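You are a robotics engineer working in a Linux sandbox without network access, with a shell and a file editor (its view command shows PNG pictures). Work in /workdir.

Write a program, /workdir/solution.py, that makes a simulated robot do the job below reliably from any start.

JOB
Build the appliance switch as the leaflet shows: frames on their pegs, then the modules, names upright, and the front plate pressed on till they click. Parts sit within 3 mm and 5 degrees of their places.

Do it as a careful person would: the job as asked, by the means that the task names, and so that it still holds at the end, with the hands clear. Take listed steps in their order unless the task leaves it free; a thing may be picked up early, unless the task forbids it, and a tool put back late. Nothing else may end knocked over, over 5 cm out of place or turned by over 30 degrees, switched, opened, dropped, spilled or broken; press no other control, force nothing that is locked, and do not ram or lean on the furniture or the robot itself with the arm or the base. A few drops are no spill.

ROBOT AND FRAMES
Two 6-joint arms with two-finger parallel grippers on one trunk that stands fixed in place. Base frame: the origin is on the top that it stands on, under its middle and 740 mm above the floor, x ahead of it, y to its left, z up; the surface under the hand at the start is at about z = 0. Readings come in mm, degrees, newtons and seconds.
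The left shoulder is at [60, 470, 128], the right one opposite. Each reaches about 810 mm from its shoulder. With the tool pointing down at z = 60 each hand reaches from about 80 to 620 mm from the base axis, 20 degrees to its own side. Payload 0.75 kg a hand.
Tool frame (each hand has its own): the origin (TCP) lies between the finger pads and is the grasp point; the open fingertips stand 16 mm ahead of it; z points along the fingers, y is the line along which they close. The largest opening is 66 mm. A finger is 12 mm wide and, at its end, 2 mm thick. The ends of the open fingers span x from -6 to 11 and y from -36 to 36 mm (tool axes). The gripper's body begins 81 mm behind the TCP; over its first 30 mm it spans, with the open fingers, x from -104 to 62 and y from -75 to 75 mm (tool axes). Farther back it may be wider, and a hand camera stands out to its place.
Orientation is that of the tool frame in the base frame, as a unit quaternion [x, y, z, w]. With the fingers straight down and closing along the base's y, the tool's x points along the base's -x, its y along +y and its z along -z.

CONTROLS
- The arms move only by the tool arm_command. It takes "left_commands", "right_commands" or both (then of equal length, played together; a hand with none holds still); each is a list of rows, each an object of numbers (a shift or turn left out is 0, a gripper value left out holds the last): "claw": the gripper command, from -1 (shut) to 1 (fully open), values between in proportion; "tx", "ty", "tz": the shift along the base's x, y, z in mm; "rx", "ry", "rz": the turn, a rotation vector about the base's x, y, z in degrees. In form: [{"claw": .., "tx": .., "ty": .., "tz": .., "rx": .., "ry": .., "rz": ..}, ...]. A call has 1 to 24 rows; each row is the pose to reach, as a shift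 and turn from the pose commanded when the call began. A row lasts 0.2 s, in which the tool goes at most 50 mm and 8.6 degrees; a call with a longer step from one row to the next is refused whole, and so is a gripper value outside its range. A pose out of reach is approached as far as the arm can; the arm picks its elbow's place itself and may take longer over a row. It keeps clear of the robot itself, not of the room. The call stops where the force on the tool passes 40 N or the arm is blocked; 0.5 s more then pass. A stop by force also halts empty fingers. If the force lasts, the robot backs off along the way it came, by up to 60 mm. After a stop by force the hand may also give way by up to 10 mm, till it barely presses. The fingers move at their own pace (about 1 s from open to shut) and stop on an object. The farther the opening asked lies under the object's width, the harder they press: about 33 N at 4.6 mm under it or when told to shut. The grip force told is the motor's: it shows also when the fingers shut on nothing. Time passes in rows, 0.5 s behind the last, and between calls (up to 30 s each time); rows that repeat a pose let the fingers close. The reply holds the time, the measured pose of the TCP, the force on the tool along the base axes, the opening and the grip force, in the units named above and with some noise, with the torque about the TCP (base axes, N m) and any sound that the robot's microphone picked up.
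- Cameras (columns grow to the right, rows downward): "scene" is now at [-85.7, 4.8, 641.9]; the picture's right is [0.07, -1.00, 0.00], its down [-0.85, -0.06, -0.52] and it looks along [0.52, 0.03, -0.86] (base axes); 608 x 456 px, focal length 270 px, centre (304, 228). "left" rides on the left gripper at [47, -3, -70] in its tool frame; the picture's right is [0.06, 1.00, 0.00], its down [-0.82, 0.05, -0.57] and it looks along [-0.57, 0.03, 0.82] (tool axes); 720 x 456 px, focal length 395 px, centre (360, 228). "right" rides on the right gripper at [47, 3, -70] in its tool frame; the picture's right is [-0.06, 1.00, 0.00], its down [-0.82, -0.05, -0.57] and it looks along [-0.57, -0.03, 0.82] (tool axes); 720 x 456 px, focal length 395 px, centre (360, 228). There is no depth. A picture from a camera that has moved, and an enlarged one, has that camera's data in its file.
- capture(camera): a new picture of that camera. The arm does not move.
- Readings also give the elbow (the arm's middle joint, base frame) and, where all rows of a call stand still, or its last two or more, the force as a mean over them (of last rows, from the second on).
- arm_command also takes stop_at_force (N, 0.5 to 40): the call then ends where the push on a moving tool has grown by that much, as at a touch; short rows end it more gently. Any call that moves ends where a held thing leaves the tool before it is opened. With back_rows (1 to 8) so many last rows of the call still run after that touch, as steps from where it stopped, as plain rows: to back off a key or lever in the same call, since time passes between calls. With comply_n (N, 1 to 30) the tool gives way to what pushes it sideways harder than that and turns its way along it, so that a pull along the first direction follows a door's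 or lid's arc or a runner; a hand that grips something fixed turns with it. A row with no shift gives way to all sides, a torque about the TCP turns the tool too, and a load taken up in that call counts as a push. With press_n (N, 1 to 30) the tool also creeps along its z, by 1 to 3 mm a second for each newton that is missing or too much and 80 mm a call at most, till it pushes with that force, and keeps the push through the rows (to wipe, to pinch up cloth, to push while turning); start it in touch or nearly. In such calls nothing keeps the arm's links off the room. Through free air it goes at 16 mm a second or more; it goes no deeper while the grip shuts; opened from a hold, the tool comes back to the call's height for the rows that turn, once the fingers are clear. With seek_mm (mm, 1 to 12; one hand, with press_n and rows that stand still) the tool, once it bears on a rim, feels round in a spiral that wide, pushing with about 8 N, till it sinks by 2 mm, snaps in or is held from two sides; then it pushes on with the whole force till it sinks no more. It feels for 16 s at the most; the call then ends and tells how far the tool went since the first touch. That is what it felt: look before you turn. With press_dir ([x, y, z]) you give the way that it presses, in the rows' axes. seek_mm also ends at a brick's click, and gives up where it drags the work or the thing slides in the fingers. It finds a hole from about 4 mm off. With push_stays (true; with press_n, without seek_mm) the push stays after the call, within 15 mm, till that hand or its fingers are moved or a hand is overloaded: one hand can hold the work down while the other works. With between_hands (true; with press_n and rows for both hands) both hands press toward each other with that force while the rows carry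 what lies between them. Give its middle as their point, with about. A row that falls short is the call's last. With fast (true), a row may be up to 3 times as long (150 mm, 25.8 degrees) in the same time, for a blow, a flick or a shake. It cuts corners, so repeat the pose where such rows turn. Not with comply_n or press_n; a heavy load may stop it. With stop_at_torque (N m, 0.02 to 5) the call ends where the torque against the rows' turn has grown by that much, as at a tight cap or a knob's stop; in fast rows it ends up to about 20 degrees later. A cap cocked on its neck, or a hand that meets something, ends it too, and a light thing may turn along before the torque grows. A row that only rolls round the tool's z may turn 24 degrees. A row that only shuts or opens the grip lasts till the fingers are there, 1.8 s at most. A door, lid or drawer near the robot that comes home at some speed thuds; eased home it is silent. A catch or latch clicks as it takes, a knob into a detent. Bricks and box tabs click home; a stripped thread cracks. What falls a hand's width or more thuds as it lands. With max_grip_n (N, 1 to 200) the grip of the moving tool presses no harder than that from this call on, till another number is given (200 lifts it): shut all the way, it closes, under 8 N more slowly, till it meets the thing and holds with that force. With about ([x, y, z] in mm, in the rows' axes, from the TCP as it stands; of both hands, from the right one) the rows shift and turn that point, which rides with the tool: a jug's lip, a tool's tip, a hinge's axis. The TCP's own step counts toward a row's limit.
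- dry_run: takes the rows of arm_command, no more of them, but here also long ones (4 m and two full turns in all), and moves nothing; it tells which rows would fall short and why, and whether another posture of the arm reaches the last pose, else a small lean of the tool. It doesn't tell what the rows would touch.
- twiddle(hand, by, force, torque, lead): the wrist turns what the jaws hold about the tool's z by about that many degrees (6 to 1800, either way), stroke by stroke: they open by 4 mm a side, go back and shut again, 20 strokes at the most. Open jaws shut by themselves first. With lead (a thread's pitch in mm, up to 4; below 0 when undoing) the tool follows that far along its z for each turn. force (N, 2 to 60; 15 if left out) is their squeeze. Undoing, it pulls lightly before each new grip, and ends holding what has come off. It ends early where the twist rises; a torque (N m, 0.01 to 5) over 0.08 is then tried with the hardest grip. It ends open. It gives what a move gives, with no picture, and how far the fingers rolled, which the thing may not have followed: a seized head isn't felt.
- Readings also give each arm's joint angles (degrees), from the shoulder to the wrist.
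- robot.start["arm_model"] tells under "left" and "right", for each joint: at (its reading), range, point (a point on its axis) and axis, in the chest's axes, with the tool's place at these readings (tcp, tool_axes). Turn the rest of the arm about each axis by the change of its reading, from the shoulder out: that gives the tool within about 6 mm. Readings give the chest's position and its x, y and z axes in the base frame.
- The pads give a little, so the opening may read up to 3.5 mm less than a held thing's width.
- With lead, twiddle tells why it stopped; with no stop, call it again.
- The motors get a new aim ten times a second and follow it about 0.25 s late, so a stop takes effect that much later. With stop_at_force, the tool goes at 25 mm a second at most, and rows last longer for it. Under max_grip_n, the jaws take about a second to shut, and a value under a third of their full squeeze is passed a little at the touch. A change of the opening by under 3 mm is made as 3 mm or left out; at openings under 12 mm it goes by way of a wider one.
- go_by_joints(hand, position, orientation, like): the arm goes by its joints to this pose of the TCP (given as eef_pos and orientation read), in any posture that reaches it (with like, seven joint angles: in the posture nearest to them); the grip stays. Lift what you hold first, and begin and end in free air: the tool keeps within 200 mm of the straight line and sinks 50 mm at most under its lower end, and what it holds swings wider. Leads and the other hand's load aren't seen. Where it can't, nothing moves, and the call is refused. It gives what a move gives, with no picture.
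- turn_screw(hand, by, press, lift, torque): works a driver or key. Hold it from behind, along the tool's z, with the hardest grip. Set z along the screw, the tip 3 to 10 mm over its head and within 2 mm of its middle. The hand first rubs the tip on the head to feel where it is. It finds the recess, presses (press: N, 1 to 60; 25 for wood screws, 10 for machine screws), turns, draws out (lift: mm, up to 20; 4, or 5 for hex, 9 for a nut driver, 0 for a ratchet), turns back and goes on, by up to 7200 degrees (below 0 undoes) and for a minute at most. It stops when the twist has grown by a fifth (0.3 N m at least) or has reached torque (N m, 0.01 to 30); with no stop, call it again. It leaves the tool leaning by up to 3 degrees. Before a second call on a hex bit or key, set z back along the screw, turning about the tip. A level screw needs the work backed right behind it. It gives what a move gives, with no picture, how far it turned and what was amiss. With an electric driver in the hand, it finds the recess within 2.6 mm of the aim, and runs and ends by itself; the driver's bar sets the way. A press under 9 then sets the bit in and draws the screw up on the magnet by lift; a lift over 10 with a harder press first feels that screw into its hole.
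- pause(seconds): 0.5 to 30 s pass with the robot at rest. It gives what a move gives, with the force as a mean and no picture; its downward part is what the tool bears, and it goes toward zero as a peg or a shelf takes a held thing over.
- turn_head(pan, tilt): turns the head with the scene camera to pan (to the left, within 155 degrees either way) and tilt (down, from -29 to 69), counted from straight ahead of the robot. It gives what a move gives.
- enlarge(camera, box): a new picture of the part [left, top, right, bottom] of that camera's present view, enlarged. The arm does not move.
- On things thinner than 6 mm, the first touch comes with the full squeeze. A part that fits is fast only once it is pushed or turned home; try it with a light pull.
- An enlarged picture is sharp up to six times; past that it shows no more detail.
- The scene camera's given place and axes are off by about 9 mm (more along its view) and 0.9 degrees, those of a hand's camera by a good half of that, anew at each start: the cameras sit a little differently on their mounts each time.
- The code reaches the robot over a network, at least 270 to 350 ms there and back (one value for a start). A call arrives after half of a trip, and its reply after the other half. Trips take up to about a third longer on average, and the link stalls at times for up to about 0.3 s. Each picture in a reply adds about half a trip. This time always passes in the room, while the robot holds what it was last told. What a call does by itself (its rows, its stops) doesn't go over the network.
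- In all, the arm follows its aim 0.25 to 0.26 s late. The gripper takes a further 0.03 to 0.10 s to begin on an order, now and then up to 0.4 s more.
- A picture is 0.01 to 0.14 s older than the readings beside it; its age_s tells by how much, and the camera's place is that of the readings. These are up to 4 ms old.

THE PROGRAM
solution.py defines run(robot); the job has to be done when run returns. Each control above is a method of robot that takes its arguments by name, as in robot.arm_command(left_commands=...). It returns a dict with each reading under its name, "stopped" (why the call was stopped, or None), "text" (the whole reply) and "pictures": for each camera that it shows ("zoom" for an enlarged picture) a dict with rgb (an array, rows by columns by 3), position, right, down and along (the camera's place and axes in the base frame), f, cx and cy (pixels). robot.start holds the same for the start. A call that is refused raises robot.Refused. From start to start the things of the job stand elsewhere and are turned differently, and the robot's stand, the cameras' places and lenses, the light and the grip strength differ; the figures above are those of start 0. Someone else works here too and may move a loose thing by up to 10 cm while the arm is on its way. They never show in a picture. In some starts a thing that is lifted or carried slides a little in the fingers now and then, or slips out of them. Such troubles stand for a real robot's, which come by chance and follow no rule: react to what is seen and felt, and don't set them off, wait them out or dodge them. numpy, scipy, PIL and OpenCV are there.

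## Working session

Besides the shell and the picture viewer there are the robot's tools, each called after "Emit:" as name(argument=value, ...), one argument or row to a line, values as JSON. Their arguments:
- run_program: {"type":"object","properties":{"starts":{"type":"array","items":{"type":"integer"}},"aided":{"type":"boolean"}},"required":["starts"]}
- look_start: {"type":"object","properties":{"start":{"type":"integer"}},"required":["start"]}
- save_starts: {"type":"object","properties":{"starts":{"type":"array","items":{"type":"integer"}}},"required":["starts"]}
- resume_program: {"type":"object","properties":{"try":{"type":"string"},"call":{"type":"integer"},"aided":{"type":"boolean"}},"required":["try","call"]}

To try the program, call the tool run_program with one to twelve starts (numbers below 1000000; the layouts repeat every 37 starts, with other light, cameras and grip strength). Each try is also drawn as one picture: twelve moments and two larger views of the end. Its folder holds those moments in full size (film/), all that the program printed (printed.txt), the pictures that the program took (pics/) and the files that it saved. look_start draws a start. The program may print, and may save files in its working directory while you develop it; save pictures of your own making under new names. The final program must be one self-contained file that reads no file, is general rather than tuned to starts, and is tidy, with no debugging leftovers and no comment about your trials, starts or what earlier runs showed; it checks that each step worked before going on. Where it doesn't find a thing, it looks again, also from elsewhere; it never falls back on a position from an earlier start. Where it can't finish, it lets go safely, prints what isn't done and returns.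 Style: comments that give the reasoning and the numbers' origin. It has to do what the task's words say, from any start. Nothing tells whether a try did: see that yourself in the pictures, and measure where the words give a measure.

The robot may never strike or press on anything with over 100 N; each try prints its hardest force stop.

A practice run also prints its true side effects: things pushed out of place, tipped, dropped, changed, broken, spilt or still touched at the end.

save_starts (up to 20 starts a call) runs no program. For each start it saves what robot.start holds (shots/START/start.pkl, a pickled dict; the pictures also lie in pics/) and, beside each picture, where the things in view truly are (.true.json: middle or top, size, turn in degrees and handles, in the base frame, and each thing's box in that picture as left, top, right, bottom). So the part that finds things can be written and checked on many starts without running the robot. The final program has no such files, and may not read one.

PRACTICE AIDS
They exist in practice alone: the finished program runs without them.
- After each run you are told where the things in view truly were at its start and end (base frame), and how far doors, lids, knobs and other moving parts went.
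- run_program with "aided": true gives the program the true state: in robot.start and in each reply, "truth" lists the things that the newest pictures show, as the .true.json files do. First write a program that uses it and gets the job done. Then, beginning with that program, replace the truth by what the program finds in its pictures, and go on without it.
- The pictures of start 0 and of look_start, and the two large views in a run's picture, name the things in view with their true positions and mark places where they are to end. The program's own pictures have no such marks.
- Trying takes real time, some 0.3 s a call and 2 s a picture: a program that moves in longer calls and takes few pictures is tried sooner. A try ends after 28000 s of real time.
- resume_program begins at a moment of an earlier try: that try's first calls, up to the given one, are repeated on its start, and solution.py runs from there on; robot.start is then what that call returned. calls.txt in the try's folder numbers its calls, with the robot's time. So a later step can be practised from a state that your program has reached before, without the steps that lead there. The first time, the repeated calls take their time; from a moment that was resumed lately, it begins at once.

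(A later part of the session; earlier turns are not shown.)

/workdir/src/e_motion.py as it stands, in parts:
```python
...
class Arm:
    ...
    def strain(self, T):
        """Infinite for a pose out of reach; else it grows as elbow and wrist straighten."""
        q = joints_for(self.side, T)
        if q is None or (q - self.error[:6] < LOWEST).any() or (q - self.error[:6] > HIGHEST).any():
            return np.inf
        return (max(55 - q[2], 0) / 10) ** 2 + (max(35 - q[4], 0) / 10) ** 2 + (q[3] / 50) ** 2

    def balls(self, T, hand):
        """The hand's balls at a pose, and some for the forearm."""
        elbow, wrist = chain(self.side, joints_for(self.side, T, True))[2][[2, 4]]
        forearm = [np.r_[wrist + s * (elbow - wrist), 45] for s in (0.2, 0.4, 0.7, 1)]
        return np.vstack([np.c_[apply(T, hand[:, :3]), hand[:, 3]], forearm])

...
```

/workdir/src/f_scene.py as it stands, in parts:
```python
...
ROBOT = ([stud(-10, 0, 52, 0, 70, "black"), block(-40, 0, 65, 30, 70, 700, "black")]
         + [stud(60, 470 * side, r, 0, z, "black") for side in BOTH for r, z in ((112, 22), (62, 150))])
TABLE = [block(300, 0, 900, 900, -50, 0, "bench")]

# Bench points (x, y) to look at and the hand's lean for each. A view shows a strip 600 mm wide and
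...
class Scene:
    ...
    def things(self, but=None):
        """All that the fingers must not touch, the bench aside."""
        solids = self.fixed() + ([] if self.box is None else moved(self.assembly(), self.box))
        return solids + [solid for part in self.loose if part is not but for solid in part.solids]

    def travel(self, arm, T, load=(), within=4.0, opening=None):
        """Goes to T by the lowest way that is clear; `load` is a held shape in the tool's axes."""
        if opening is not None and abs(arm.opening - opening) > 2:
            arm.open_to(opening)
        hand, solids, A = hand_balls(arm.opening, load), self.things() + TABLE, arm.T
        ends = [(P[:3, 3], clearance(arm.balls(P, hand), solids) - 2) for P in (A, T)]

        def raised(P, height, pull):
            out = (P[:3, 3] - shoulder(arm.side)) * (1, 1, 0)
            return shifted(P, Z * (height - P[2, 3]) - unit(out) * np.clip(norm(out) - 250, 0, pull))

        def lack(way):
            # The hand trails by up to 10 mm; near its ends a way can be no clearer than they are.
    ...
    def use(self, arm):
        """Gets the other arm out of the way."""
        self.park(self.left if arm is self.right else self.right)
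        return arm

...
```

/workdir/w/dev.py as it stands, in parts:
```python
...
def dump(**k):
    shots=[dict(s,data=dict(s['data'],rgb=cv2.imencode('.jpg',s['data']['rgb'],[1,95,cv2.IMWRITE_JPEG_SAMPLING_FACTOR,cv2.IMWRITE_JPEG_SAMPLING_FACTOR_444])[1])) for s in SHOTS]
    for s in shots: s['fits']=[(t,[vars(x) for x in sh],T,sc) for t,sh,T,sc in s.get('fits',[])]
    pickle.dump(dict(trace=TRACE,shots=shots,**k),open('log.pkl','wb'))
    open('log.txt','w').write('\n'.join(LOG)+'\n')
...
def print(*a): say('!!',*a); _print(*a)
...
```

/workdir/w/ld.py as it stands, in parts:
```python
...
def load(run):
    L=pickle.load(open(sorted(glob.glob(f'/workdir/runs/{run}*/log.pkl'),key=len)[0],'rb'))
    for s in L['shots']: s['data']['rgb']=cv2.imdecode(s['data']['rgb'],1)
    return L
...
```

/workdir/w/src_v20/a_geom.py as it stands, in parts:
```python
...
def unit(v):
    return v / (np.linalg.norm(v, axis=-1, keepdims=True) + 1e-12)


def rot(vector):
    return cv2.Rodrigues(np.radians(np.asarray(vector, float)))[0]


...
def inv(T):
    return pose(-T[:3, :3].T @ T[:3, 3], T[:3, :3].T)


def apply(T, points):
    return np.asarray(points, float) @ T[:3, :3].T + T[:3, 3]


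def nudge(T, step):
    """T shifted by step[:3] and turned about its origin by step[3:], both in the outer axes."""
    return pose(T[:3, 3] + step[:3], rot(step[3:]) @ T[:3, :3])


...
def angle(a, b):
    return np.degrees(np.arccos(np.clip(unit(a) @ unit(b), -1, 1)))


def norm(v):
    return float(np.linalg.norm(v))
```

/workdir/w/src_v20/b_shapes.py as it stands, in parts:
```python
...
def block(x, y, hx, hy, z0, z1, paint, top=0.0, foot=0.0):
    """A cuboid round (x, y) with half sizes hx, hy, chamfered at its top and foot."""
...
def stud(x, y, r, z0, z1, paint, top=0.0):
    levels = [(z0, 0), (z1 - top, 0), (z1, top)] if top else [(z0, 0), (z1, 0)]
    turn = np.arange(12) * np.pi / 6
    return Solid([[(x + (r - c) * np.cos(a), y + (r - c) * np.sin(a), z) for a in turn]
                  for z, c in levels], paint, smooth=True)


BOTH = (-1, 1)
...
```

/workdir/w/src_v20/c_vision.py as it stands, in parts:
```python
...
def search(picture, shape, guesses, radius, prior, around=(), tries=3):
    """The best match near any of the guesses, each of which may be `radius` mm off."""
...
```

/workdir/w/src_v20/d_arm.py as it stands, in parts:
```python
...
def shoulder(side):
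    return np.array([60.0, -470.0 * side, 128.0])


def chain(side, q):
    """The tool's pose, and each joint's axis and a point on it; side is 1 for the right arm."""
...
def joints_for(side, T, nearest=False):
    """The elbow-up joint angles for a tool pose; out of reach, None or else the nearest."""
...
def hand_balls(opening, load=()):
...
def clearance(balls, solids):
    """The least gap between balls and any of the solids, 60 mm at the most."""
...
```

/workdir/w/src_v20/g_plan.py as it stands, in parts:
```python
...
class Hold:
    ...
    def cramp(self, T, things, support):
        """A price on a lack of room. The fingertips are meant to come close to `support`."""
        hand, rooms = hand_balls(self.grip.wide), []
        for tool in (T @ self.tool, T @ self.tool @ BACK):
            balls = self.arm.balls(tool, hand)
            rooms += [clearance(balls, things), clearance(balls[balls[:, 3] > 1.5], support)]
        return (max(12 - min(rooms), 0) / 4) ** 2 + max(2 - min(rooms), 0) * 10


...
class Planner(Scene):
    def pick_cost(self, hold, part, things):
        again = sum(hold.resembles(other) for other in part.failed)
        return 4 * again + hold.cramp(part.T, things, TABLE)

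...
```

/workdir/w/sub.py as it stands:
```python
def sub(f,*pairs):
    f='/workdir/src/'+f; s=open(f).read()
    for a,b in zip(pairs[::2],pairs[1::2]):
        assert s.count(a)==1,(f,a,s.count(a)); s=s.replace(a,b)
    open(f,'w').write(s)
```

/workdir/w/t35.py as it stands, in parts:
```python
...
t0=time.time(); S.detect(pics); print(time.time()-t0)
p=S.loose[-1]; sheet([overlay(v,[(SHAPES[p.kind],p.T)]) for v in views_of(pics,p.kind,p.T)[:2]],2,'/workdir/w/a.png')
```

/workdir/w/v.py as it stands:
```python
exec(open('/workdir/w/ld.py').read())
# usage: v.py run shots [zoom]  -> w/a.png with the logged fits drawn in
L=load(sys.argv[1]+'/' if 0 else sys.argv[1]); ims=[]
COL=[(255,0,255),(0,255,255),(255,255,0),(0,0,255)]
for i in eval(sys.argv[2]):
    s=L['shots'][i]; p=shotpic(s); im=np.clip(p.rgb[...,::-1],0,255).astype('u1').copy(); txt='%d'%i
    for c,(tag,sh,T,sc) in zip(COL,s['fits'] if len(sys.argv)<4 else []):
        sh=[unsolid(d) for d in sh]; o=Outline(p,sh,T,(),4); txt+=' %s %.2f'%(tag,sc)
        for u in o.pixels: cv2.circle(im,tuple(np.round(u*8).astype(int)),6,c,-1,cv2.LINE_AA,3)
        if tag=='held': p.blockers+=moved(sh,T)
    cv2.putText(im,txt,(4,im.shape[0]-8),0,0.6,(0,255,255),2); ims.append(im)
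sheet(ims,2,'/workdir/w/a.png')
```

```bash
cd /workdir; cat > w/t40.py <<'EOF'
exec(open('/workdir/w/ld.py').read())
D=pickle.load(open('runs/022_start0/dry.pkl','rb'))
rows=[]
for mast,yaw,lean,z,az,Ts,t in D:
    m=re.search(r"\(row (\d+): the arm would meet the robot's body; short by ([\d.]+) mm",t)
    if not m or int(m[1])<3: continue
    i=int(m[1])-1; short=float(m[2]); T=nudge(Ts[i],np.r_[unit((Ts[i-1]-Ts[i])[:3,3])*min(short,10),0,0,0])
    rows.append((mast,yaw,lean,z,az,T))
pickle.dump(rows,open('w/dry_rows.pkl','wb'))
arm=Arm.__new__(Arm); arm.side=1
hand=hand_balls(66)
for mast in (False,True):
    R=[r for r in rows if r[0]==mast]; print(mast,len(R))
    out=[]
    for _,yaw,lean,z,az,T in R:
        q=joints_for(1,T,True); b=arm.balls(T,hand)
        P=chain(1,q)[2]
        c=np.zeros(2) if mast else np.array([60,-470.])
        dist=np.linalg.norm(b[:,:2]-c,axis=1)-b[:,3]; j=dist.argmin()
        out.append((clearance(b,ROBOT),dist[j],j,b[j,2],q[2],q[4],np.linalg.norm(P[4][:2]-c),P[4][2],np.linalg.norm(T[:2,3]-c),z,angle(T[:3,2],-Z)))
    out=np.array(out); 
    print('clear dist ball ballz elbow wrist wristR wristZ tcpR z slant'); print(np.percentile(out,[0,5,25,50,75,95,100],axis=0))
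    print(out[np.argsort(-out[:,0])[:12]])
EOF
python3 w/t40.py
```

```text
False 500
clear dist ball ballz elbow wrist wristR wristZ tcpR z slant
[[-30.59 -44.94 128.   237.19 132.43   6.87  34.25 152.18  93.81   3.07   0.02]
 [-16.1  -43.34 129.   290.4  139.26  39.3   87.67 171.03 115.31   7.01   2.26]
 [  0.04 -35.49 129.   335.25 146.72  56.   136.66 208.95 141.04  25.05  14.37]
 [ 12.75 -25.2  130.   371.5  151.05  65.37 168.77 232.2  156.04  44.64  25.42]
 [ 20.36 -14.74 131.   429.76 156.09  73.77 205.12 262.01 171.57  66.56  38.11]
 [ 31.87  31.58 131.   433.75 164.54  84.8  251.16 289.32 204.17  85.66  47.35]
 [ 49.23  61.47 131.   433.84 172.31  91.39 286.45 301.15 274.99  89.92  49.99]]
[[ 49.23 -20.67 131.   432.87 136.63  88.4  254.24 240.15 132.43  74.37  38.72]
 [ 47.84 -29.08 131.   433.43 137.29  87.41 248.89 244.42 147.19  80.57  39.52]
 [ 47.58  20.82 131.   426.68 133.31  90.99 279.7  216.32 150.77  73.21  47.38]
 [ 46.49   6.99 131.   429.39 134.86  90.57 269.87 223.18 140.48  74.27  45.29]
 [ 43.63  21.2  131.   426.59 133.11  90.82 280.57 216.72 143.04  69.17  45.78]
 [ 43.26  33.   131.   423.73 132.43  91.39 286.45 207.98 150.65  68.97  48.82]
 [ 41.68 -33.71 131.   433.63 138.73  88.37 242.35 242.29 143.9   79.47  42.06]
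 [ 41.31 -35.69 131.   433.7  139.71  79.85 231.09 254.23 147.08  65.62  27.98]
 [ 41.2  -14.07 130.   381.43 142.69  76.56 206.82 266.7  145.65  65.01  21.86]
 [ 39.58 -21.84 130.   380.36 144.03  75.91 199.36 266.11 137.8   64.78  19.99]
 [ 38.83 -19.   131.   432.74 138.62  85.15 247.95 230.9  131.47  63.88  38.2 ]
 [ 38.79 -41.25 131.   433.82 138.79  89.15 236.26 253.84 119.44  81.97  36.13]]
True 44
clear dist ball ballz elbow wrist wristR wristZ tcpR z slant
[[-55.68 -28.52   0.    67.1   56.79   0.82  27.94 175.22  87.44   4.38   0.28]
 [-46.6  -15.14   0.    83.54  67.02  43.06  34.9  185.41  93.04  11.08   0.75]
 [-37.22  -2.46   4.   105.62  88.73  64.8   73.75 201.31  98.27  21.48  13.13]
 [-23.57   8.86   9.   124.14  98.31  74.7   89.27 224.76 106.74  34.87  30.58]
 [-15.5   19.62  14.5  179.58 105.73  89.57 102.76 239.92 131.09  62.24  40.25]
 [ -7.66  24.14 116.9  237.26 115.36 103.41 129.4  279.51 195.42  78.53  48.23]
 [  8.25  51.83 128.   288.57 129.61 116.01 184.94 293.9  210.72  83.96  49.49]]
[[  8.25  51.83  54.    69.9  129.61   0.82 184.94 175.22 101.27  11.01  39.37]
 [ -7.07  19.39   5.    86.63  73.45  94.51 100.98 193.26 127.11   4.38  29.96]
 [ -7.11  20.96   4.    88.41  77.61  95.07 112.93 195.31 123.6   12.48  31.  ]
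 [-10.79  22.73   9.    89.26 114.21  64.94 126.83 185.26 125.83  21.83  41.81]
 [-11.32  14.66 128.   206.28  74.56  74.55  72.64 179.75 210.72  39.11  48.25]
 [-11.99  23.76   4.    88.03  88.83  94.3  126.94 187.53 123.01  24.08  39.68]
 [-12.58  24.2   13.    84.42 107.9   87.99  80.75 210.07 193.53  38.41  36.22]
 [-12.88  17.12   4.   126.27 114.24  48.   112.22 234.    95.54  20.7    9.69]
 [-14.56  11.62   4.   115.75  97.55  70.91  96.03 230.04  97.7   20.93  13.17]
 [-14.89  23.63  13.    83.39 110.26  74.16  89.59 201.62 165.11   8.69  25.52]
 [-15.46  14.77   4.   120.36 111.75  66.64 141.02 190.73 103.32  27.75  42.  ]
 [-15.51  22.45  14.    88.27 103.27  95.54  71.13 215.6  195.76  53.61  40.27]]
```

```bash
cd /workdir; cat > w/t41.py <<'EOF'
exec(open('/workdir/w/ld.py').read())
R=[r for r in pickle.load(open('w/dry_rows.pkl','rb')) if not r[0]]
Ts=np.array([r[5] for r in R]); Q=np.array([joints_for(1,T,True) for T in Ts])
ch=[chain(1,q) for q in Q]
def seg(p,a,b):
    t=np.clip(((p-a)*(b-a)).sum(-1)/((b-a)**2).sum(-1),0,1); return np.linalg.norm(p-a-t[...,None]*(b-a),axis=-1)
hand=hand_balls(66)
W=np.array([apply(T,hand[:,:3]) for T in Ts]); rad=hand[:,3]
S=shoulder(1); E=np.array([c[2][2] for c in ch])
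# upper arm: straight part along link z
U=np.array([S+rot(Z*q[0])@rot(Y*q[1])@np.array([0,0,250.]) for q in Q])
d_up=(seg(W,S[None,None],U[:,None])-rad); d_base=(seg(W,(S*(1,1,0))[None,None],S[None,None])-rad)
a=np.c_[d_up.min(1),d_up.argmin(1),d_base.min(1),d_base.argmin(1),Q,[r[1] for r in R],[r[2] for r in R],[r[3] for r in R]]
print(np.percentile(a[:,[0,2]],[0,5,25,50,75,95,100],axis=0))
import matplotlib; matplotlib.use('Agg')
EOF
python3 w/t41.py 2>&1 | tail -12; cat >> w/t41.py <<'EOF'
EOF
python3 - <<'EOF'
exec(open('/workdir/w/t41.py').read().replace("import matplotlib; matplotlib.use('Agg')",""))
# where is the shoulder / base, in the tool's axes, at the boundary
im=np.full((800,1600,3),255,'u1')
for T,r,q in zip(Ts,R,Q):
    p=apply(inv(T),S); c=(int(np.clip(128+r[2]*2.5,0,255)),int(r[3]*2.5),int(np.clip(128-r[2]*2.5,0,255)))
    cv2.circle(im,(int(400+p[0]*1.5),int(400+p[1]*1.5)),3,c,-1)
    cv2.circle(im,(int(1000+np.hypot(*p[:2])*1.5),int(500+p[2]*1.5)),3,c,-1)
for b in hand:
    cv2.circle(im,(int(400+b[0]*1.5),int(400+b[1]*1.5)),int(b[3]*1.5)+1,(0,0,0),1)
    cv2.circle(im,(int(1000+np.hypot(*b[:2])*1.5),int(500+b[2]*1.5)),int(b[3]*1.5)+1,(0,0,0),1)
cv2.imwrite('/workdir/w/a.png',im)
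EOF
```

```text
[[ 19.55  19.55]
 [ 41.58  41.56]
 [ 68.84  68.52]
 [ 84.56  84.18]
 [ 99.88  99.18]
 [121.66 111.95]
 [140.69 119.46]]
Traceback (most recent call last):
  File "/workdir/w/t41.py", line 15, in <module>
    import matplotlib; matplotlib.use('Agg')
    ^^^^^^^^^^^^^^^^^
ModuleNotFoundError: No module named 'matplotlib'
[[ 19.55  19.55]
 [ 41.58  41.56]
 [ 68.84  68.52]
 [ 84.56  84.18]
 [ 99.88  99.18]
 [121.66 111.95]
 [140.69 119.46]]
```

View /workdir/w/a.png

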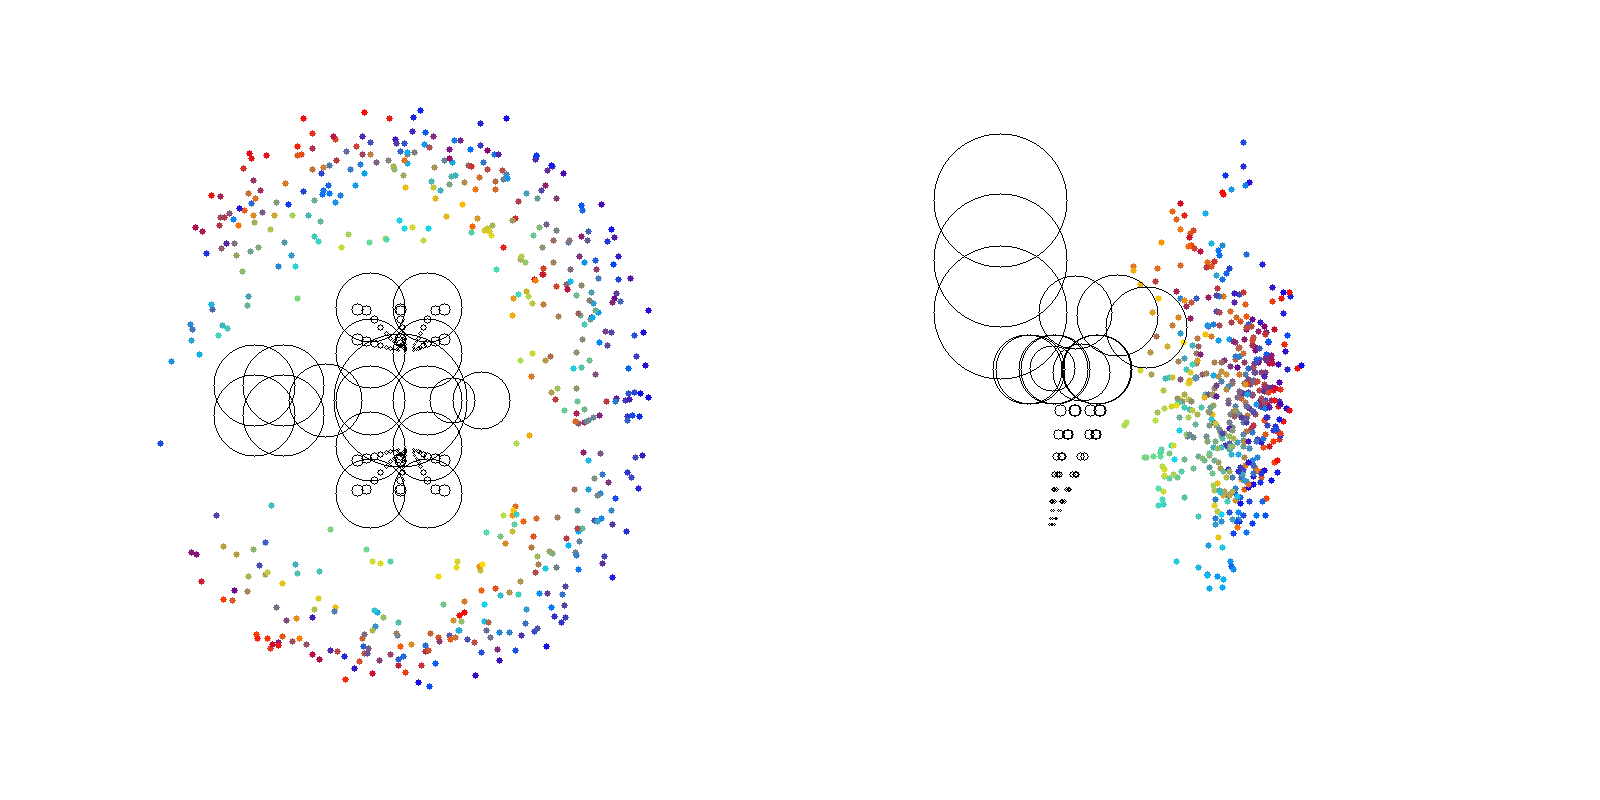

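```bash
cd /workdir; cat > w/t42.py <<'EOF'
exec(open('/workdir/w/t41.py').read().replace("import matplotlib; matplotlib.use('Agg')",""))
from scipy.optimize import least_squares
Wr=W-S*(1,1,0)
def boxd(P,c,h):
    d=np.abs(P-c)-h; return np.linalg.norm(np.maximum(d,0),axis=-1)+np.minimum(d.max(-1),0)
def cyld(P,r,h):
    d=np.stack([np.linalg.norm(P[...,:2],axis=-1)-r,P[...,2]-h],-1); return np.linalg.norm(np.maximum(d,0),axis=-1)+np.minimum(d.max(-1),0)
def rep(n,f,x0):
    best=None
    for k in range(6):
        r=least_squares(f,np.array(x0)*(1+0.15*np.random.randn(len(x0))*(k>0)),loss='soft_l1',f_scale=3)
        if best is None or r.cost<best.cost: best=r
    print(n,best.x,np.percentile(f(best.x),[0,2,10,50,90,98,100])); return best.x
rep('cyl',lambda x:(cyld(Wr,x[0],x[1])-rad).min(1),[90,120])
rep('cyl+m',lambda x:(cyld(Wr,x[0],x[1])-rad).min(1)-x[2],[70,100,20])
rep('box+m',lambda x:(boxd(Wr,np.zeros(3),x[:3])-rad).min(1)-x[3],[70,70,80,20])
rep('sphere',lambda x:(np.linalg.norm(Wr-x[:3],axis=-1)-rad).min(1)-x[3],[1,1,50,100])
# hand as own spheres, base as a sphere/capsule
def mk(n):
    def f(x):
        B=x[3:].reshape(-1,4); B=np.vstack([B,B*(1,-1,1,1)])
        P=np.einsum('nij,bj->nbi',Ts[:,:3,:3],B[:,:3])+Ts[:,None,:3,3]-S*(1,1,0)
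        return (cyld(P,x[0],x[1])-B[:,3]).min(1)
    return f
rep('own',mk(0),[90,90,0, 5,60,-90,40, 1,1,-150,50, -80,1,-120,40, 1,30,0,20, 50,1,-80,30])
EOF
python3 w/t42.py | tail -5
```

```text
cyl [109.86  82.36] [-19.5  -11.85  -6.54  -0.07   5.39   9.2   30.2 ]
cyl+m [116.63  88.51  -6.88] [-19.71 -11.76  -6.31   0.08   5.32   9.07  28.15]
box+m [134.08 127.67 115.33 -33.06] [-27.53 -17.88 -11.45   0.22   8.83  13.37  24.46]
sphere [  2.57   0.89   9.75 121.87] [-31.66 -22.67 -14.51   0.16   8.26  11.4   13.04]
own [  91.23   68.97   -0.     -0.16   35.22  -59.25   57.28    3.79   22.58 -140.61   65.15  -74.79    0.   -119.07   54.91    2.06   32.36   -5.32   37.6    46.7     0.    -90.56   37.6 ] [-13.68  -9.07  -6.34   0.06   6.33  10.65  28.67]
```

```bash
cd /workdir; cat >> w/t42.py <<'EOF'
res=(cyld(Wr,110,82)-rad).min(1)
for i in np.argsort(-res)[:10]: print(round(res[i],1),'up',round(d_up[i].min()),d_up[i].argmin(),Q[i].round(),np.round(R[i][1:4]))
print('min up',np.sort(d_up.min(1))[:10])
for run,calls in (('021_start62',[173,186,196,207]),('021_start64',[408,423,424,435,447,464,473,507,535])):
    L=pickle.load(open(f'runs/{run}/log.pkl','rb'))
    for c in calls:
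        t=L['trace'][c]; out=[]
        for q in (t[4],np.array(t[3])[-1]):
            T=chain(1,q)[0]; P=apply(T,hand[:,:3]); u=S+rot(Z*q[0])@rot(Y*q[1])@np.array([0,0,300.])
            a=cyld(P-S*(1,1,0),110,82)-rad; b=seg(P,S[None],u[None])-rad
            out+= [a.min(),a.argmin(),b.min(),b.argmin()]
        print(run,c,np.round(out),[l for l in t[5].split('\n') if l.startswith('right_wrist_force')])
EOF
python3 w/t42.py | tail -24; python3 w/v.py 021_start64 "[76,77,83,85]" nofit
```

```text
30.4 up 21 13 [ 81. -56. 159.  17.  57. 139.] [296.  25.  85.]
24.0 up 20 13 [ 47. -53. 160.  19.  53. 134.] [264.  25.  73.]
21.9 up 24 13 [ 52. -56. 159.  16.  59. 136.] [270.  23.  80.]
16.9 up 32 13 [ -1. -40. 161.  16.  38. 144.] [205.  24.  48.]
14.7 up 40 9 [ -72.  -36.  162.   47.   80. -128.] [ 37. -49.  88.]
12.5 up 35 13 [ 43. -45. 162.  23.  34. 140.] [247.  33.  67.]
10.1 up 42 5 [145. -42. 158. -37.  78. 116.] [ 41. -37.  88.]
10.1 up 31 13 [ 55. -40. 160.  13.  46. 139.] [268.  18.  42.]
9.9 up 28 10 [ 44. -72. 163. -30.  76.  69.] [339. -32.  87.]
9.5 up 141 10 [ 42.   7. 134.   3.  85.   3.] [37. 47. 39.]
min up [19.55 20.84 23.59 27.53 28.27 30.75 30.94 32.24 32.49 32.91]
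021_start62 173 [  0. 106.  78.   9.  -9. 107.  74.   9.] ['right_wrist_force: [-0.8, -0.1, 3.3]']
021_start62 186 [-3. 71. 78.  0. -8. 71. 75.  0.] ['right_wrist_force: [-0.1, -0.3, 3.2]']
021_start62 196 [ -5. 107.  76.   9.  -7. 107.  74.   9.] ['right_wrist_force: [3.1, 1.2, 0.2]']
021_start62 207 [-3. 71. 79.  0. -6. 71. 76.  0.] ['right_wrist_force: [2.0, 0.5, 2.0]']
021_start64 408 [-10.   5.  96.   5. -16.   5. 104.   5.] ['right_wrist_force: [-1.7, 0.9, 2.5]']
021_start64 423 [ -8.   4.  90.   4. -19.   4. 102.   4.] ['right_wrist_force: [-2.3, 6.2, 5.2]']
021_start64 424 [  1. 127.  85.   4. -19.   4. 102.   4.] ['right_wrist_force: [24.2, 10.7, -17.5]']
021_start64 435 [-10.   5.  96.   5. -15.   5. 104.   5.] ['right_wrist_force: [-0.5, 1.5, 3.5]']
021_start64 447 [-10.   5.  91.   5. -19.   5.  96.   5.] ['right_wrist_force: [-1.1, 1.5, 4.1]']
021_start64 464 [ -8.   4.  89.   4. -19.   4. 103.   4.] ['right_wrist_force: [-1.7, 6.7, 5.4]']
021_start64 473 [  2.  54.  74.   5. -10.   5.  80.   5.] ['right_wrist_force: [-0.2, 1.0, 2.9]']
021_start64 507 [  0.   4.  86.   4. -19.   4. 103.   4.] ['right_wrist_force: [12.6, 12.1, -12.3]']
021_start64 535 [ 30.   4. 115.  14.  26.   4. 114.  14.] ['right_wrist_force: [1.6, 0.1, 3.2]']
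```

View /workdir/w/a.png

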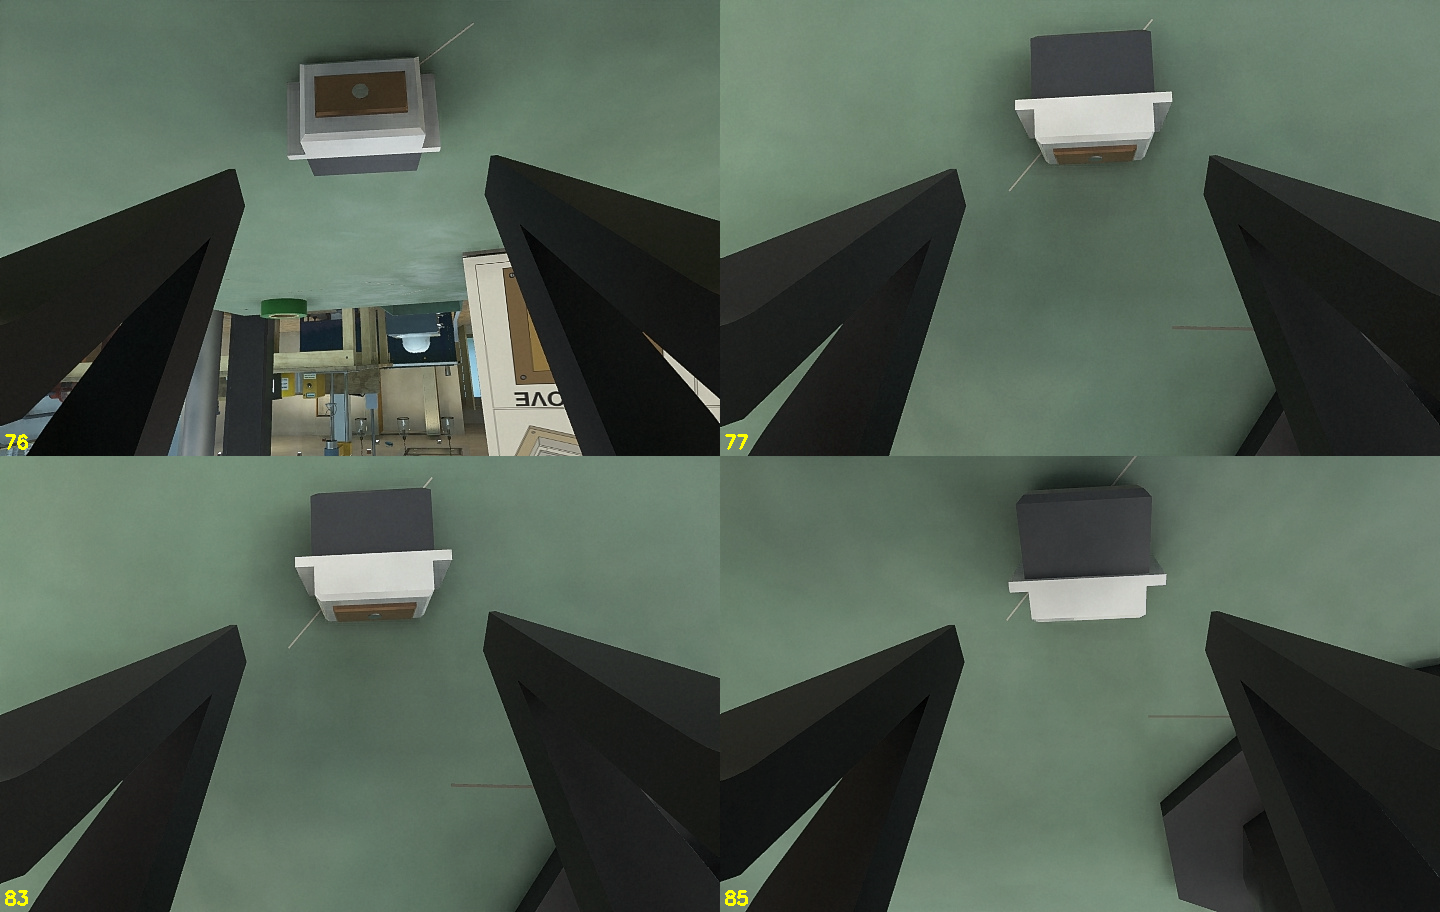

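```bash
cd /workdir; python3 - <<'EOF'
exec(open('/workdir/w/ld.py').read())
R=[r for r in pickle.load(open('w/dry_rows.pkl','rb')) if not r[0]]
arm=Arm.__new__(Arm); arm.side=1; hand=hand_balls(66)
for r,h,top in ((116,86,0),(116,88,10),(118,92,15),(120,100,30),(118,88,6)):
    G=[stud(60,-470,r,0,h,"black",top)]
    print(r,h,top,np.percentile([clearance(arm.balls(x[5],hand),G) for x in R],[0,2,10,50,90,95,98,100]))
EOF
awk '/^fuse 4/{f=1} f' runs/021_start63/log.txt | head -50 | cut -c1-170; echo; grep -n -B12 -A22 'no hold' runs/021_start68/log.txt | cut -c1-170;  grep -n -B6 -A10 'shut to' runs/021_start68/log.txt | cut -c1-170
```

```text
116 86 0 [-24.32 -16.56 -10.17  -4.     1.63   2.85   5.01  20.08]
116 88 10 [-21.01 -15.2   -9.61  -2.75   3.24   4.29   6.23  28.07]
118 92 15 [-23.56 -16.98 -11.59  -4.64   1.61   2.85   4.67  27.38]
120 100 30 [-29.49 -19.48 -13.42  -3.48   2.66   3.93   5.92  30.85]
118 88 6 [-24.07 -17.5  -11.73  -5.35   0.33   1.92   3.64  24.63]
fuse 4 : module [ 230.9 -208.4   10. ] direct None shift (13.5, 'right', 45, 0, -84, array([ 200.4, -244. ]), 0) call 354 shot 80
   anew module 0.11 0.1  #80
   part 0.1 169 [-15.2   0.6   1.6  -0.3   0.1   3. ]  #80
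!! fuse 4: the module is no longer where it was
  found plate [330.3 386.5   0.2] 52 0 0.81
  found module [ 189.3 -235.    15.2] -89 83 0.92
fuse 4 : module [ 189.3 -235.    15.2] direct None shift (9.1, 'right', 45, 180, 42, array([ 124., -280.]), 0) call 371 shot 93
   anew module 0.64 0.65  #93
   part 0.65 149 [ 2.5 -0.7 -3.   1.7 -0.1 -0.7]  #93
     at grasp [ 0.4 -0.2  0.6  0.2  0.   0. ] F [-0.2, -2.0, -4.8] o57.7 c378 
     shut [ 1.9  1.   2.3  0.4 -0.2 -0.3] F [1.1, -0.9, -0.3] o43.8 c379 
   held 0.73 [ 1.2 -0.8  2.3 -0.9  0.7 -0.4]  #94
   held 0.91 [ 1.7  0.8 -2.5 -0.4  0.5 -0.3]  #95
     down [ 1.8 -3.5 24.  -0.8 -0.7 -0.3] F [0.3, -2.5, 2.2] o43.8 c388 
     down [ 2.  -3.8 26.6 -0.7 -0.7 -0.3] F [-0.4, -1.9, 1.6] o43.8 c389 
!! fuse 4: something lies where the module was to be set down
   held 0.81 [-0.   0.   0.   0.1  0.1  0. ]  #96
     down [ 1.  -0.1  6.  -0.2 -0.  -0.1] F [1.7, -0.5, 2.5] o43.8 c396 
     down [ 0.1  0.   2.8 -0.2 -0.  -0.1] F [1.5, 0.2, 1.6] o43.8 c397 
     down [ 0.2  0.3  1.5 -0.  -0.1 -0. ] F [0.6, -0.2, 7.1] o43.8 c398 
     down [-0.3  0.3  1.4 -0.   0.1 -0. ] F [3.3, -0.1, 11.1] o43.8 c399 
     down [-0.4  0.5  1.6  0.1  0.1 -0.2] F [5.6, 0.6, 12.9] o43.8 c400 
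fuse 4 : module [ 195.6 -243.5   23.6] direct (1.0, 'right', 180, 0) shift None call 404 shot 97
   part 0.92 137 [-0.7 -0.5 -0.4 -0.2 -0.2 -0. ]  #97
   it is fuse  #97
fuse 4 : fuse [ 194.9 -244.    23.2] direct (1.0, 'right', 0, 0) shift None call 406 shot 98
   part 0.83 215 [ 0.8  0.2  0.1  0.3 -0.2  0. ]  #98
     at grasp [ 0.3 -0.6 -0.2  0.3 -0.1  0.1] F [-0.4, 1.2, 3.0] o47.9 c411 
     shut [-0.7 -0.9 -1.   0.1  0.  -0.2] F [-1.2, 0.1, 1.8] o32.9 c412 
   held 0.66 [ 1.2 -0.  -0.7  0.1 -0.2  0.1]  #99
   held 0.73 [ 0.  -0.  -0.   0.1  0.   0.1]  #100
   box 0.67 1131 [-0.4  0.1  0.1  0.1 -0.6  0. ]  #100
   row 0.68 381 [-0.1  0.3  0.5  0.1  0.1  0. ]  #100
   held 0.71 [ 0.   0.  -0.1 -0.1 -0.   0.1]  #101
   box 0.59 1367 [-0.4 -0.   0.3  0.2 -0.6 -0.1]  #101
   row 0.67 563 [-0.1  0.2  0.7  0.1  0.1  0.2]  #101
     aligned [ 0.3  0.1 24.2 -0.   0.1  0.1] F [4.1, 6.8, -1.3] o32.9 c424 
     down [-0.1 -0.3 20.8 -0.1 -0.  -0.2] F [-0.3, -0.7, 3.3] o32.9 c425 
     down [ 0.1 -0.  20.5  0.1 -0.  -0.1] F [0.1, -0.3, 8.8] o32.9 c426 
     down [ 0.3 -0.1 20.4 -0.  -0.1 -0.1] F [0.2, -0.7, 7.7] o32.9 c427 
     8 N [ 0.4 -1.4 16.5 -0.3 -0.1  0. ] F [1.8, 0.6, 2.5] o32.9 c428 
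     8 N [ 0.4 -1.1 15.  -0.2 -0.1  0. ] F [1.8, 0.4, 6.0] o32.9 c429 
     12 N [ 0.5 -1.3 10.7 -0.3  0.  -0. ] F [2.7, 1.1, 6.2] o32.9 c430 
     12 N [ 0.3 -1.2  8.1 -0.2 -0.1 -0.2] F [3.3, -2.1, 10.4] o32.9 c431 
     12 N [ 0.4 -1.2  6.6 -0.2 -0.1 -0.2] F [3.9, -3.2, 13.7] o32.9 c432 
     16 N [ 0.4 -1.2  6.5 -0.1 -0.2 -0.2] F [3.2, -3.5, 19.1] o32.9 c433 
     20 N [ 0.6 -1.   3.4  0.  -0.1 -0.2] F [4.0, -5.8, 18.1] o32.9 c434 
     20 N [ 0.2 -1.   0.4 -0.1  0.  -0.3] F [5.4, -6.7, 18.9] o32.9 c435 ['heard: snap']
   box 0.63 1568 [-0.5 -0.   0.1  0.  -0.6 -0.1]  #102
   row 0.63 657 [-0.   0.8  0.2  0.  -0.   0. ]  #102

33-   held 0.61 [ 0.   0.  -0.4  0.1  0.3 -0. ]  #26
34-   box 0.71 479 [ 0.5 -0.4  0.   0.   0.5 -0.1]  #26
35-   held 0.61 [-0.1 -0.   0.2 -0.2 -0.1 -0.1]  #27
36-   box 0.64 522 [ 0.6 -0.7  0.1 -0.1  0.4 -0.1]  #27
37-     aligned [-0.3  0.6  8.6  0.   0.2  0.1] F [3.8, -12.9, -1.1] o50.9 c73 
38-     down [-0.3 -0.   5.9 -0.3 -0.  -0.1] F [-0.5, -0.3, 2.5] o50.9 c74 
39-     down [-0.1 -0.6  4.4 -0.4 -0.2  0.1] F [-3.6, 7.9, -0.5] o50.9 c75 
40-     down [-0.  -0.4  3.  -0.3 -0.   0. ] F [-3.7, 9.8, -0.8] o50.9 c76 
41-     down [-0.2  0.   1.5 -0.1 -0.   0. ] F [0.3, -1.1, 3.5] o50.9 c77 
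42-   box 0.78 767 [ 0.6 -0.5  0.2  0.2  0.4 -0.1]  #28
43-   placed 0.72 577 [-0.7  0.3  0.1  1.   0.2  0. ] False  #28
44-red switch : module [ 395.3 -309.2    8. ] direct None shift None call 81 shot 29
45:!! red switch: no hold was found for the module
46-  found plate [303.4 398.1  -0.2] 172 0 0.84
47-  found module [ 247.3 -353.1   14.6] -64 83 0.86
48-  found blue [ 374.1 -364.5   24.6] -92 1 0.86
49-  found fuse [ 194.  -213.    24.8] 69 1 0.85
50-  found fuse [ 171.2 -265.9   25.3] 71 1 0.83
51-  found fuse [ 248.2 -282.7   24.7] 103 2 0.81
52-  found red [ 462.1 -265.2   15.1] 16 82 0.8
53-  found black [ 429.1 -198.    24.3] -61 1 0.77
54-  found green [ 387.7 -306.6   23.3] -99 0 0.74
55-red switch : red [ 462.1 -265.2   15.1] direct None shift (15.0, 'right', 45, 0, 66, array([ 415.9, -457.8]), -150) call 96 shot 39
56-   part 0.85 215 [ 2.1  3.5 -3.   0.4 -1.7 -0.8]  #39
57-     at grasp [ 0.5  0.7  0.4 -0.1  0.1  0.2] F [3.7, 1.7, -2.1] o58.1 c104 
58-     shut [ 1.4  0.8  0.5 -0.  -0.3 -0. ] F [7.5, 5.3, 0.1] o43.7 c105 
59-   held 0.71 [-0.3  0.   0.1 -0.1 -0.   0.2]  #40
60-   held 0.67 [-0.6 -0.1  0.7  0.3 -0.5 -0. ]  #41
61-     down [-0.2  0.8  5.  -0.2  0.2 -0.1] F [0.9, 0.2, 2.9] o43.7 c113 
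62-     down [-1.7  0.7  2.  -0.1  0.2  0.1] F [1.6, 0.2, 2.6] o43.7 c114 
63-     down [-1.4  1.4 -0.4  0.1  0.3 -0. ] F [-1.7, 1.2, 2.1] o43.7 c115 
64-     down [-1.4  1.5 -0.8  0.2  0.1 -0. ] F [4.0, 1.7, 11.6] o43.7 c116 
65-     down [-1.3  1.4 -0.8  0.1  0.1 -0.1] F [-5.3, 1.0, 7.1] o43.7 c117 
66-red switch : red [ 414.6 -456.4   11.2] direct None shift (5.3, 'right', 45, 0, 42, array([ 412., -460.]), 0) call 121 shot 42
67-   anew module 0.65 0.7  #42
230-   placed 0.79 201 [ 0.4  0.5  5.3  0.5 -0.2  0. ] False  #73
231-   box 0.58 1394 [ 2.2  1.7  0.6  0.6  0.6 -0.1]  #74
232-   row 0.58 474 [ 0.   0.1 -0.1 -0.1 -0.1  0.1]  #74
233-   placed 0.74 195 [ 0.4 -0.7  5.2 -4.2  0.1 -1.5] False  #74
234-     at grasp [ 0.1 -0.2  0.2 -0.   0.1 -0.1] F [1.5, 1.0, 3.5] o47.9 c351 
235-     shut [ 0.6 -0.4 -0.6  0.   0.  -0.1] F [0.1, -2.0, 3.0] o39.1 c352 
236:!! fuse 1: the fingers shut to 39 mm, not 34
237-   box 0.58 1394 [ 0.  -1.1  0.7 -0.1  0.6  0.1]  #75
238-   row 0.6 263 [-0.   0.   0.   0.1 -0.  -0. ]  #75
239-   placed 0.78 194 [ 0.3 -0.5  6.   2.8  0.1 -0.2] False  #75
240-     at grasp [-0.5  0.9 -0.   0.4  0.1  0. ] F [0.0, 1.3, 1.4] o48.3 c364 
241-     shut [ 0.   0.2 -0.1  0.2 -0.  -0.1] F [0.2, 0.6, 3.7] o32.7 c365 
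242-     8 N [-0.  -0.2  5.8  0.7 -0.6 -0.3] F [-2.1, -3.4, 4.4] o32.7 c366 
243-     12 N [ 0.2 -0.1  5.7  0.6 -0.2 -0.1] F [0.3, 1.1, 13.0] o32.7 c367 
244-     16 N [ 0.1 -0.1  5.6  0.6 -0.  -0.1] F [-0.8, -1.8, 13.1] o32.7 c368 
245-     20 N [ 0.1 -0.   5.5  0.5 -0.1 -0.1] F [-0.6, -2.1, 19.5] o32.7 c369 
246-     24 N [ 0.1 -0.   5.4  0.5 -0.1 -0.1] F [0.8, 0.3, 23.2] o32.7 c370 
```

```bash
cd /workdir; python3 - <<'EOF'
exec(open('/workdir/w/sub.py').read())
sub('f_scene.py',
'''TABLE = [block(300, 0, 900, 900, -50, 0, "bench")]
''','''# The robot refuses to bring a hand nearer to an arm's foot than this (mapped with dry_run).
GUARD = [stud(60, 470 * side, 118, 0, 88, "black", 6) for side in BOTH]
TABLE = [block(300, 0, 900, 900, -50, 0, "bench")]
''',
'''self.things() + TABLE, arm.T''','''self.things() + TABLE + GUARD, arm.T''')
sub('g_plan.py',
'''rooms += [clearance(balls, things), clearance''','''rooms += [clearance(balls, things + GUARD), clearance''',
'''        return 4 * again + hold.cramp''','''        return 4 * again ** 2 + hold.cramp''')
sub('e_motion.py',
'''        """Infinite for a pose out of reach; else it grows as elbow and wrist straighten."""''',
'''        """Infinite for a pose out of reach; else it grows as the wrist straightens or twists, and
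        as the elbow straightens or folds the hand against the upper arm."""''',
'''        return (max(55 - q[2], 0) / 10) ** 2 + (max(35 - q[4], 0) / 10) ** 2 + (q[3] / 50) ** 2
''','''        elbow = max((55 - q[2]) / 10, (q[2] - 152) / 5, 0)
        return elbow ** 2 + (max(35 - q[4], 0) / 10) ** 2 + (q[3] / 50) ** 2
''')
EOF
cat w/fake.py | head -40; cat w/t35.py; grep -m12 found runs/021_start68/log.txt
```

```text
exec(open('/workdir/w/ld.py').read())
np.set_printoptions(precision=1,legacy='1.25')
BOXES=pickle.load(open('/workdir/w/boxes.pkl','rb'))
def fake(st,flip=1):
    S=Job.__new__(Job); S.arms=[]
    for n in('left','right'):
        a=Arm.__new__(Arm); a.name,a.side,a.error,a.opening=n,SIDE[n],np.zeros(12),66; a.mount=nominal_mount(a.side); S.arms.append(a)
    S.left,S.right=S.arms; S.slots=leaflet_steps(); S.loose=[]; S.box=BOXES[st]
    like=np.ones(GRID.shape[:2],'u1')
    for t in truth(st):
        n=t['name']; c=np.array(t['centre']); R=rot(Z*t['yaw'])
        if 'leaflet' in n: S.leaflet=pose((*c[:2],0),R)@pose((0,-96,0))
        elif 'module' in n:
            k=n.split()[0]
            if t['tilt']>5: S.loose.append(Part(k,resting(BLANK,R@rot(Y*84.3*flip),c)))
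            else: S.loose.append(Part(k,pose((*c[:2],22),R)))
        elif 'frame' in n: S.loose.append(Part('frame',pose(c-4*Z,R)))
        elif 'plate' in n: S.loose.append(Part('plate',pose((*c[:2],0),R)))
    P=np.dstack([GRID,np.full(GRID.shape[:2],5.)]).reshape(-1,3)
    for s in S.fixed()+moved(BOX,S.box): like[((P@s.normals.T-s.offsets).max(1)<0).reshape(like.shape)]=0
    like[GRID[...,1]>S.box[1,3]+110]=0
    S.bare=cv2.distanceTransform(like,cv2.DIST_L2,3)*CELL
    return S
def hs(h): return '%s w%d f%d l%d'%(h.arm.name[0],h.grip.width,h.flip,h.lean)
exec(open('/workdir/w/ld.py').read())
L=load(sys.argv[1]); S=Planner.__new__(Planner); S.slots=leaflet_steps(); S.loose=[]; S.box=L['box']; S.leaflet=L['leaflet']
for s in S.slots[:int(sys.argv[3])]: s.filled=s.home=True
pics=[shotpic(L['shots'][i]) for i in eval(sys.argv[2])]
t0=time.time(); S.detect(pics); print(time.time()-t0)
p=S.loose[-1]; sheet([overlay(v,[(SHAPES[p.kind],p.T)]) for v in views_of(pics,p.kind,p.T)[:2]],2,'/workdir/w/a.png')
  found plate [303.2 398.1   0.5] 172 0 0.84
  found frame [171.5 178.3  -2.2] 62 3 0.92
  found frame [378.9 163.1   6.3] 91 9 0.86
  found fuse [ 193.3 -211.4   25.9] 69 0 0.92
  found fuse [ 248.3 -279.6   25. ] 101 1 0.87
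  found fuse [ 169.8 -265.3   25.3] 71 1 0.84
  found module [ 246.8 -351.5   15. ] -70 82 0.83
  found green [ 386.5 -305.5   25.8] -99 1 0.81
  found black [ 428.  -198.1   24.2] -60 1 0.75
  found blue [ 373.2 -361.9   26. ] -93 1 0.74
  found module [ 395.3 -309.2    8. ] 82 120 0.84
!! red switch: no hold was found for the module
```

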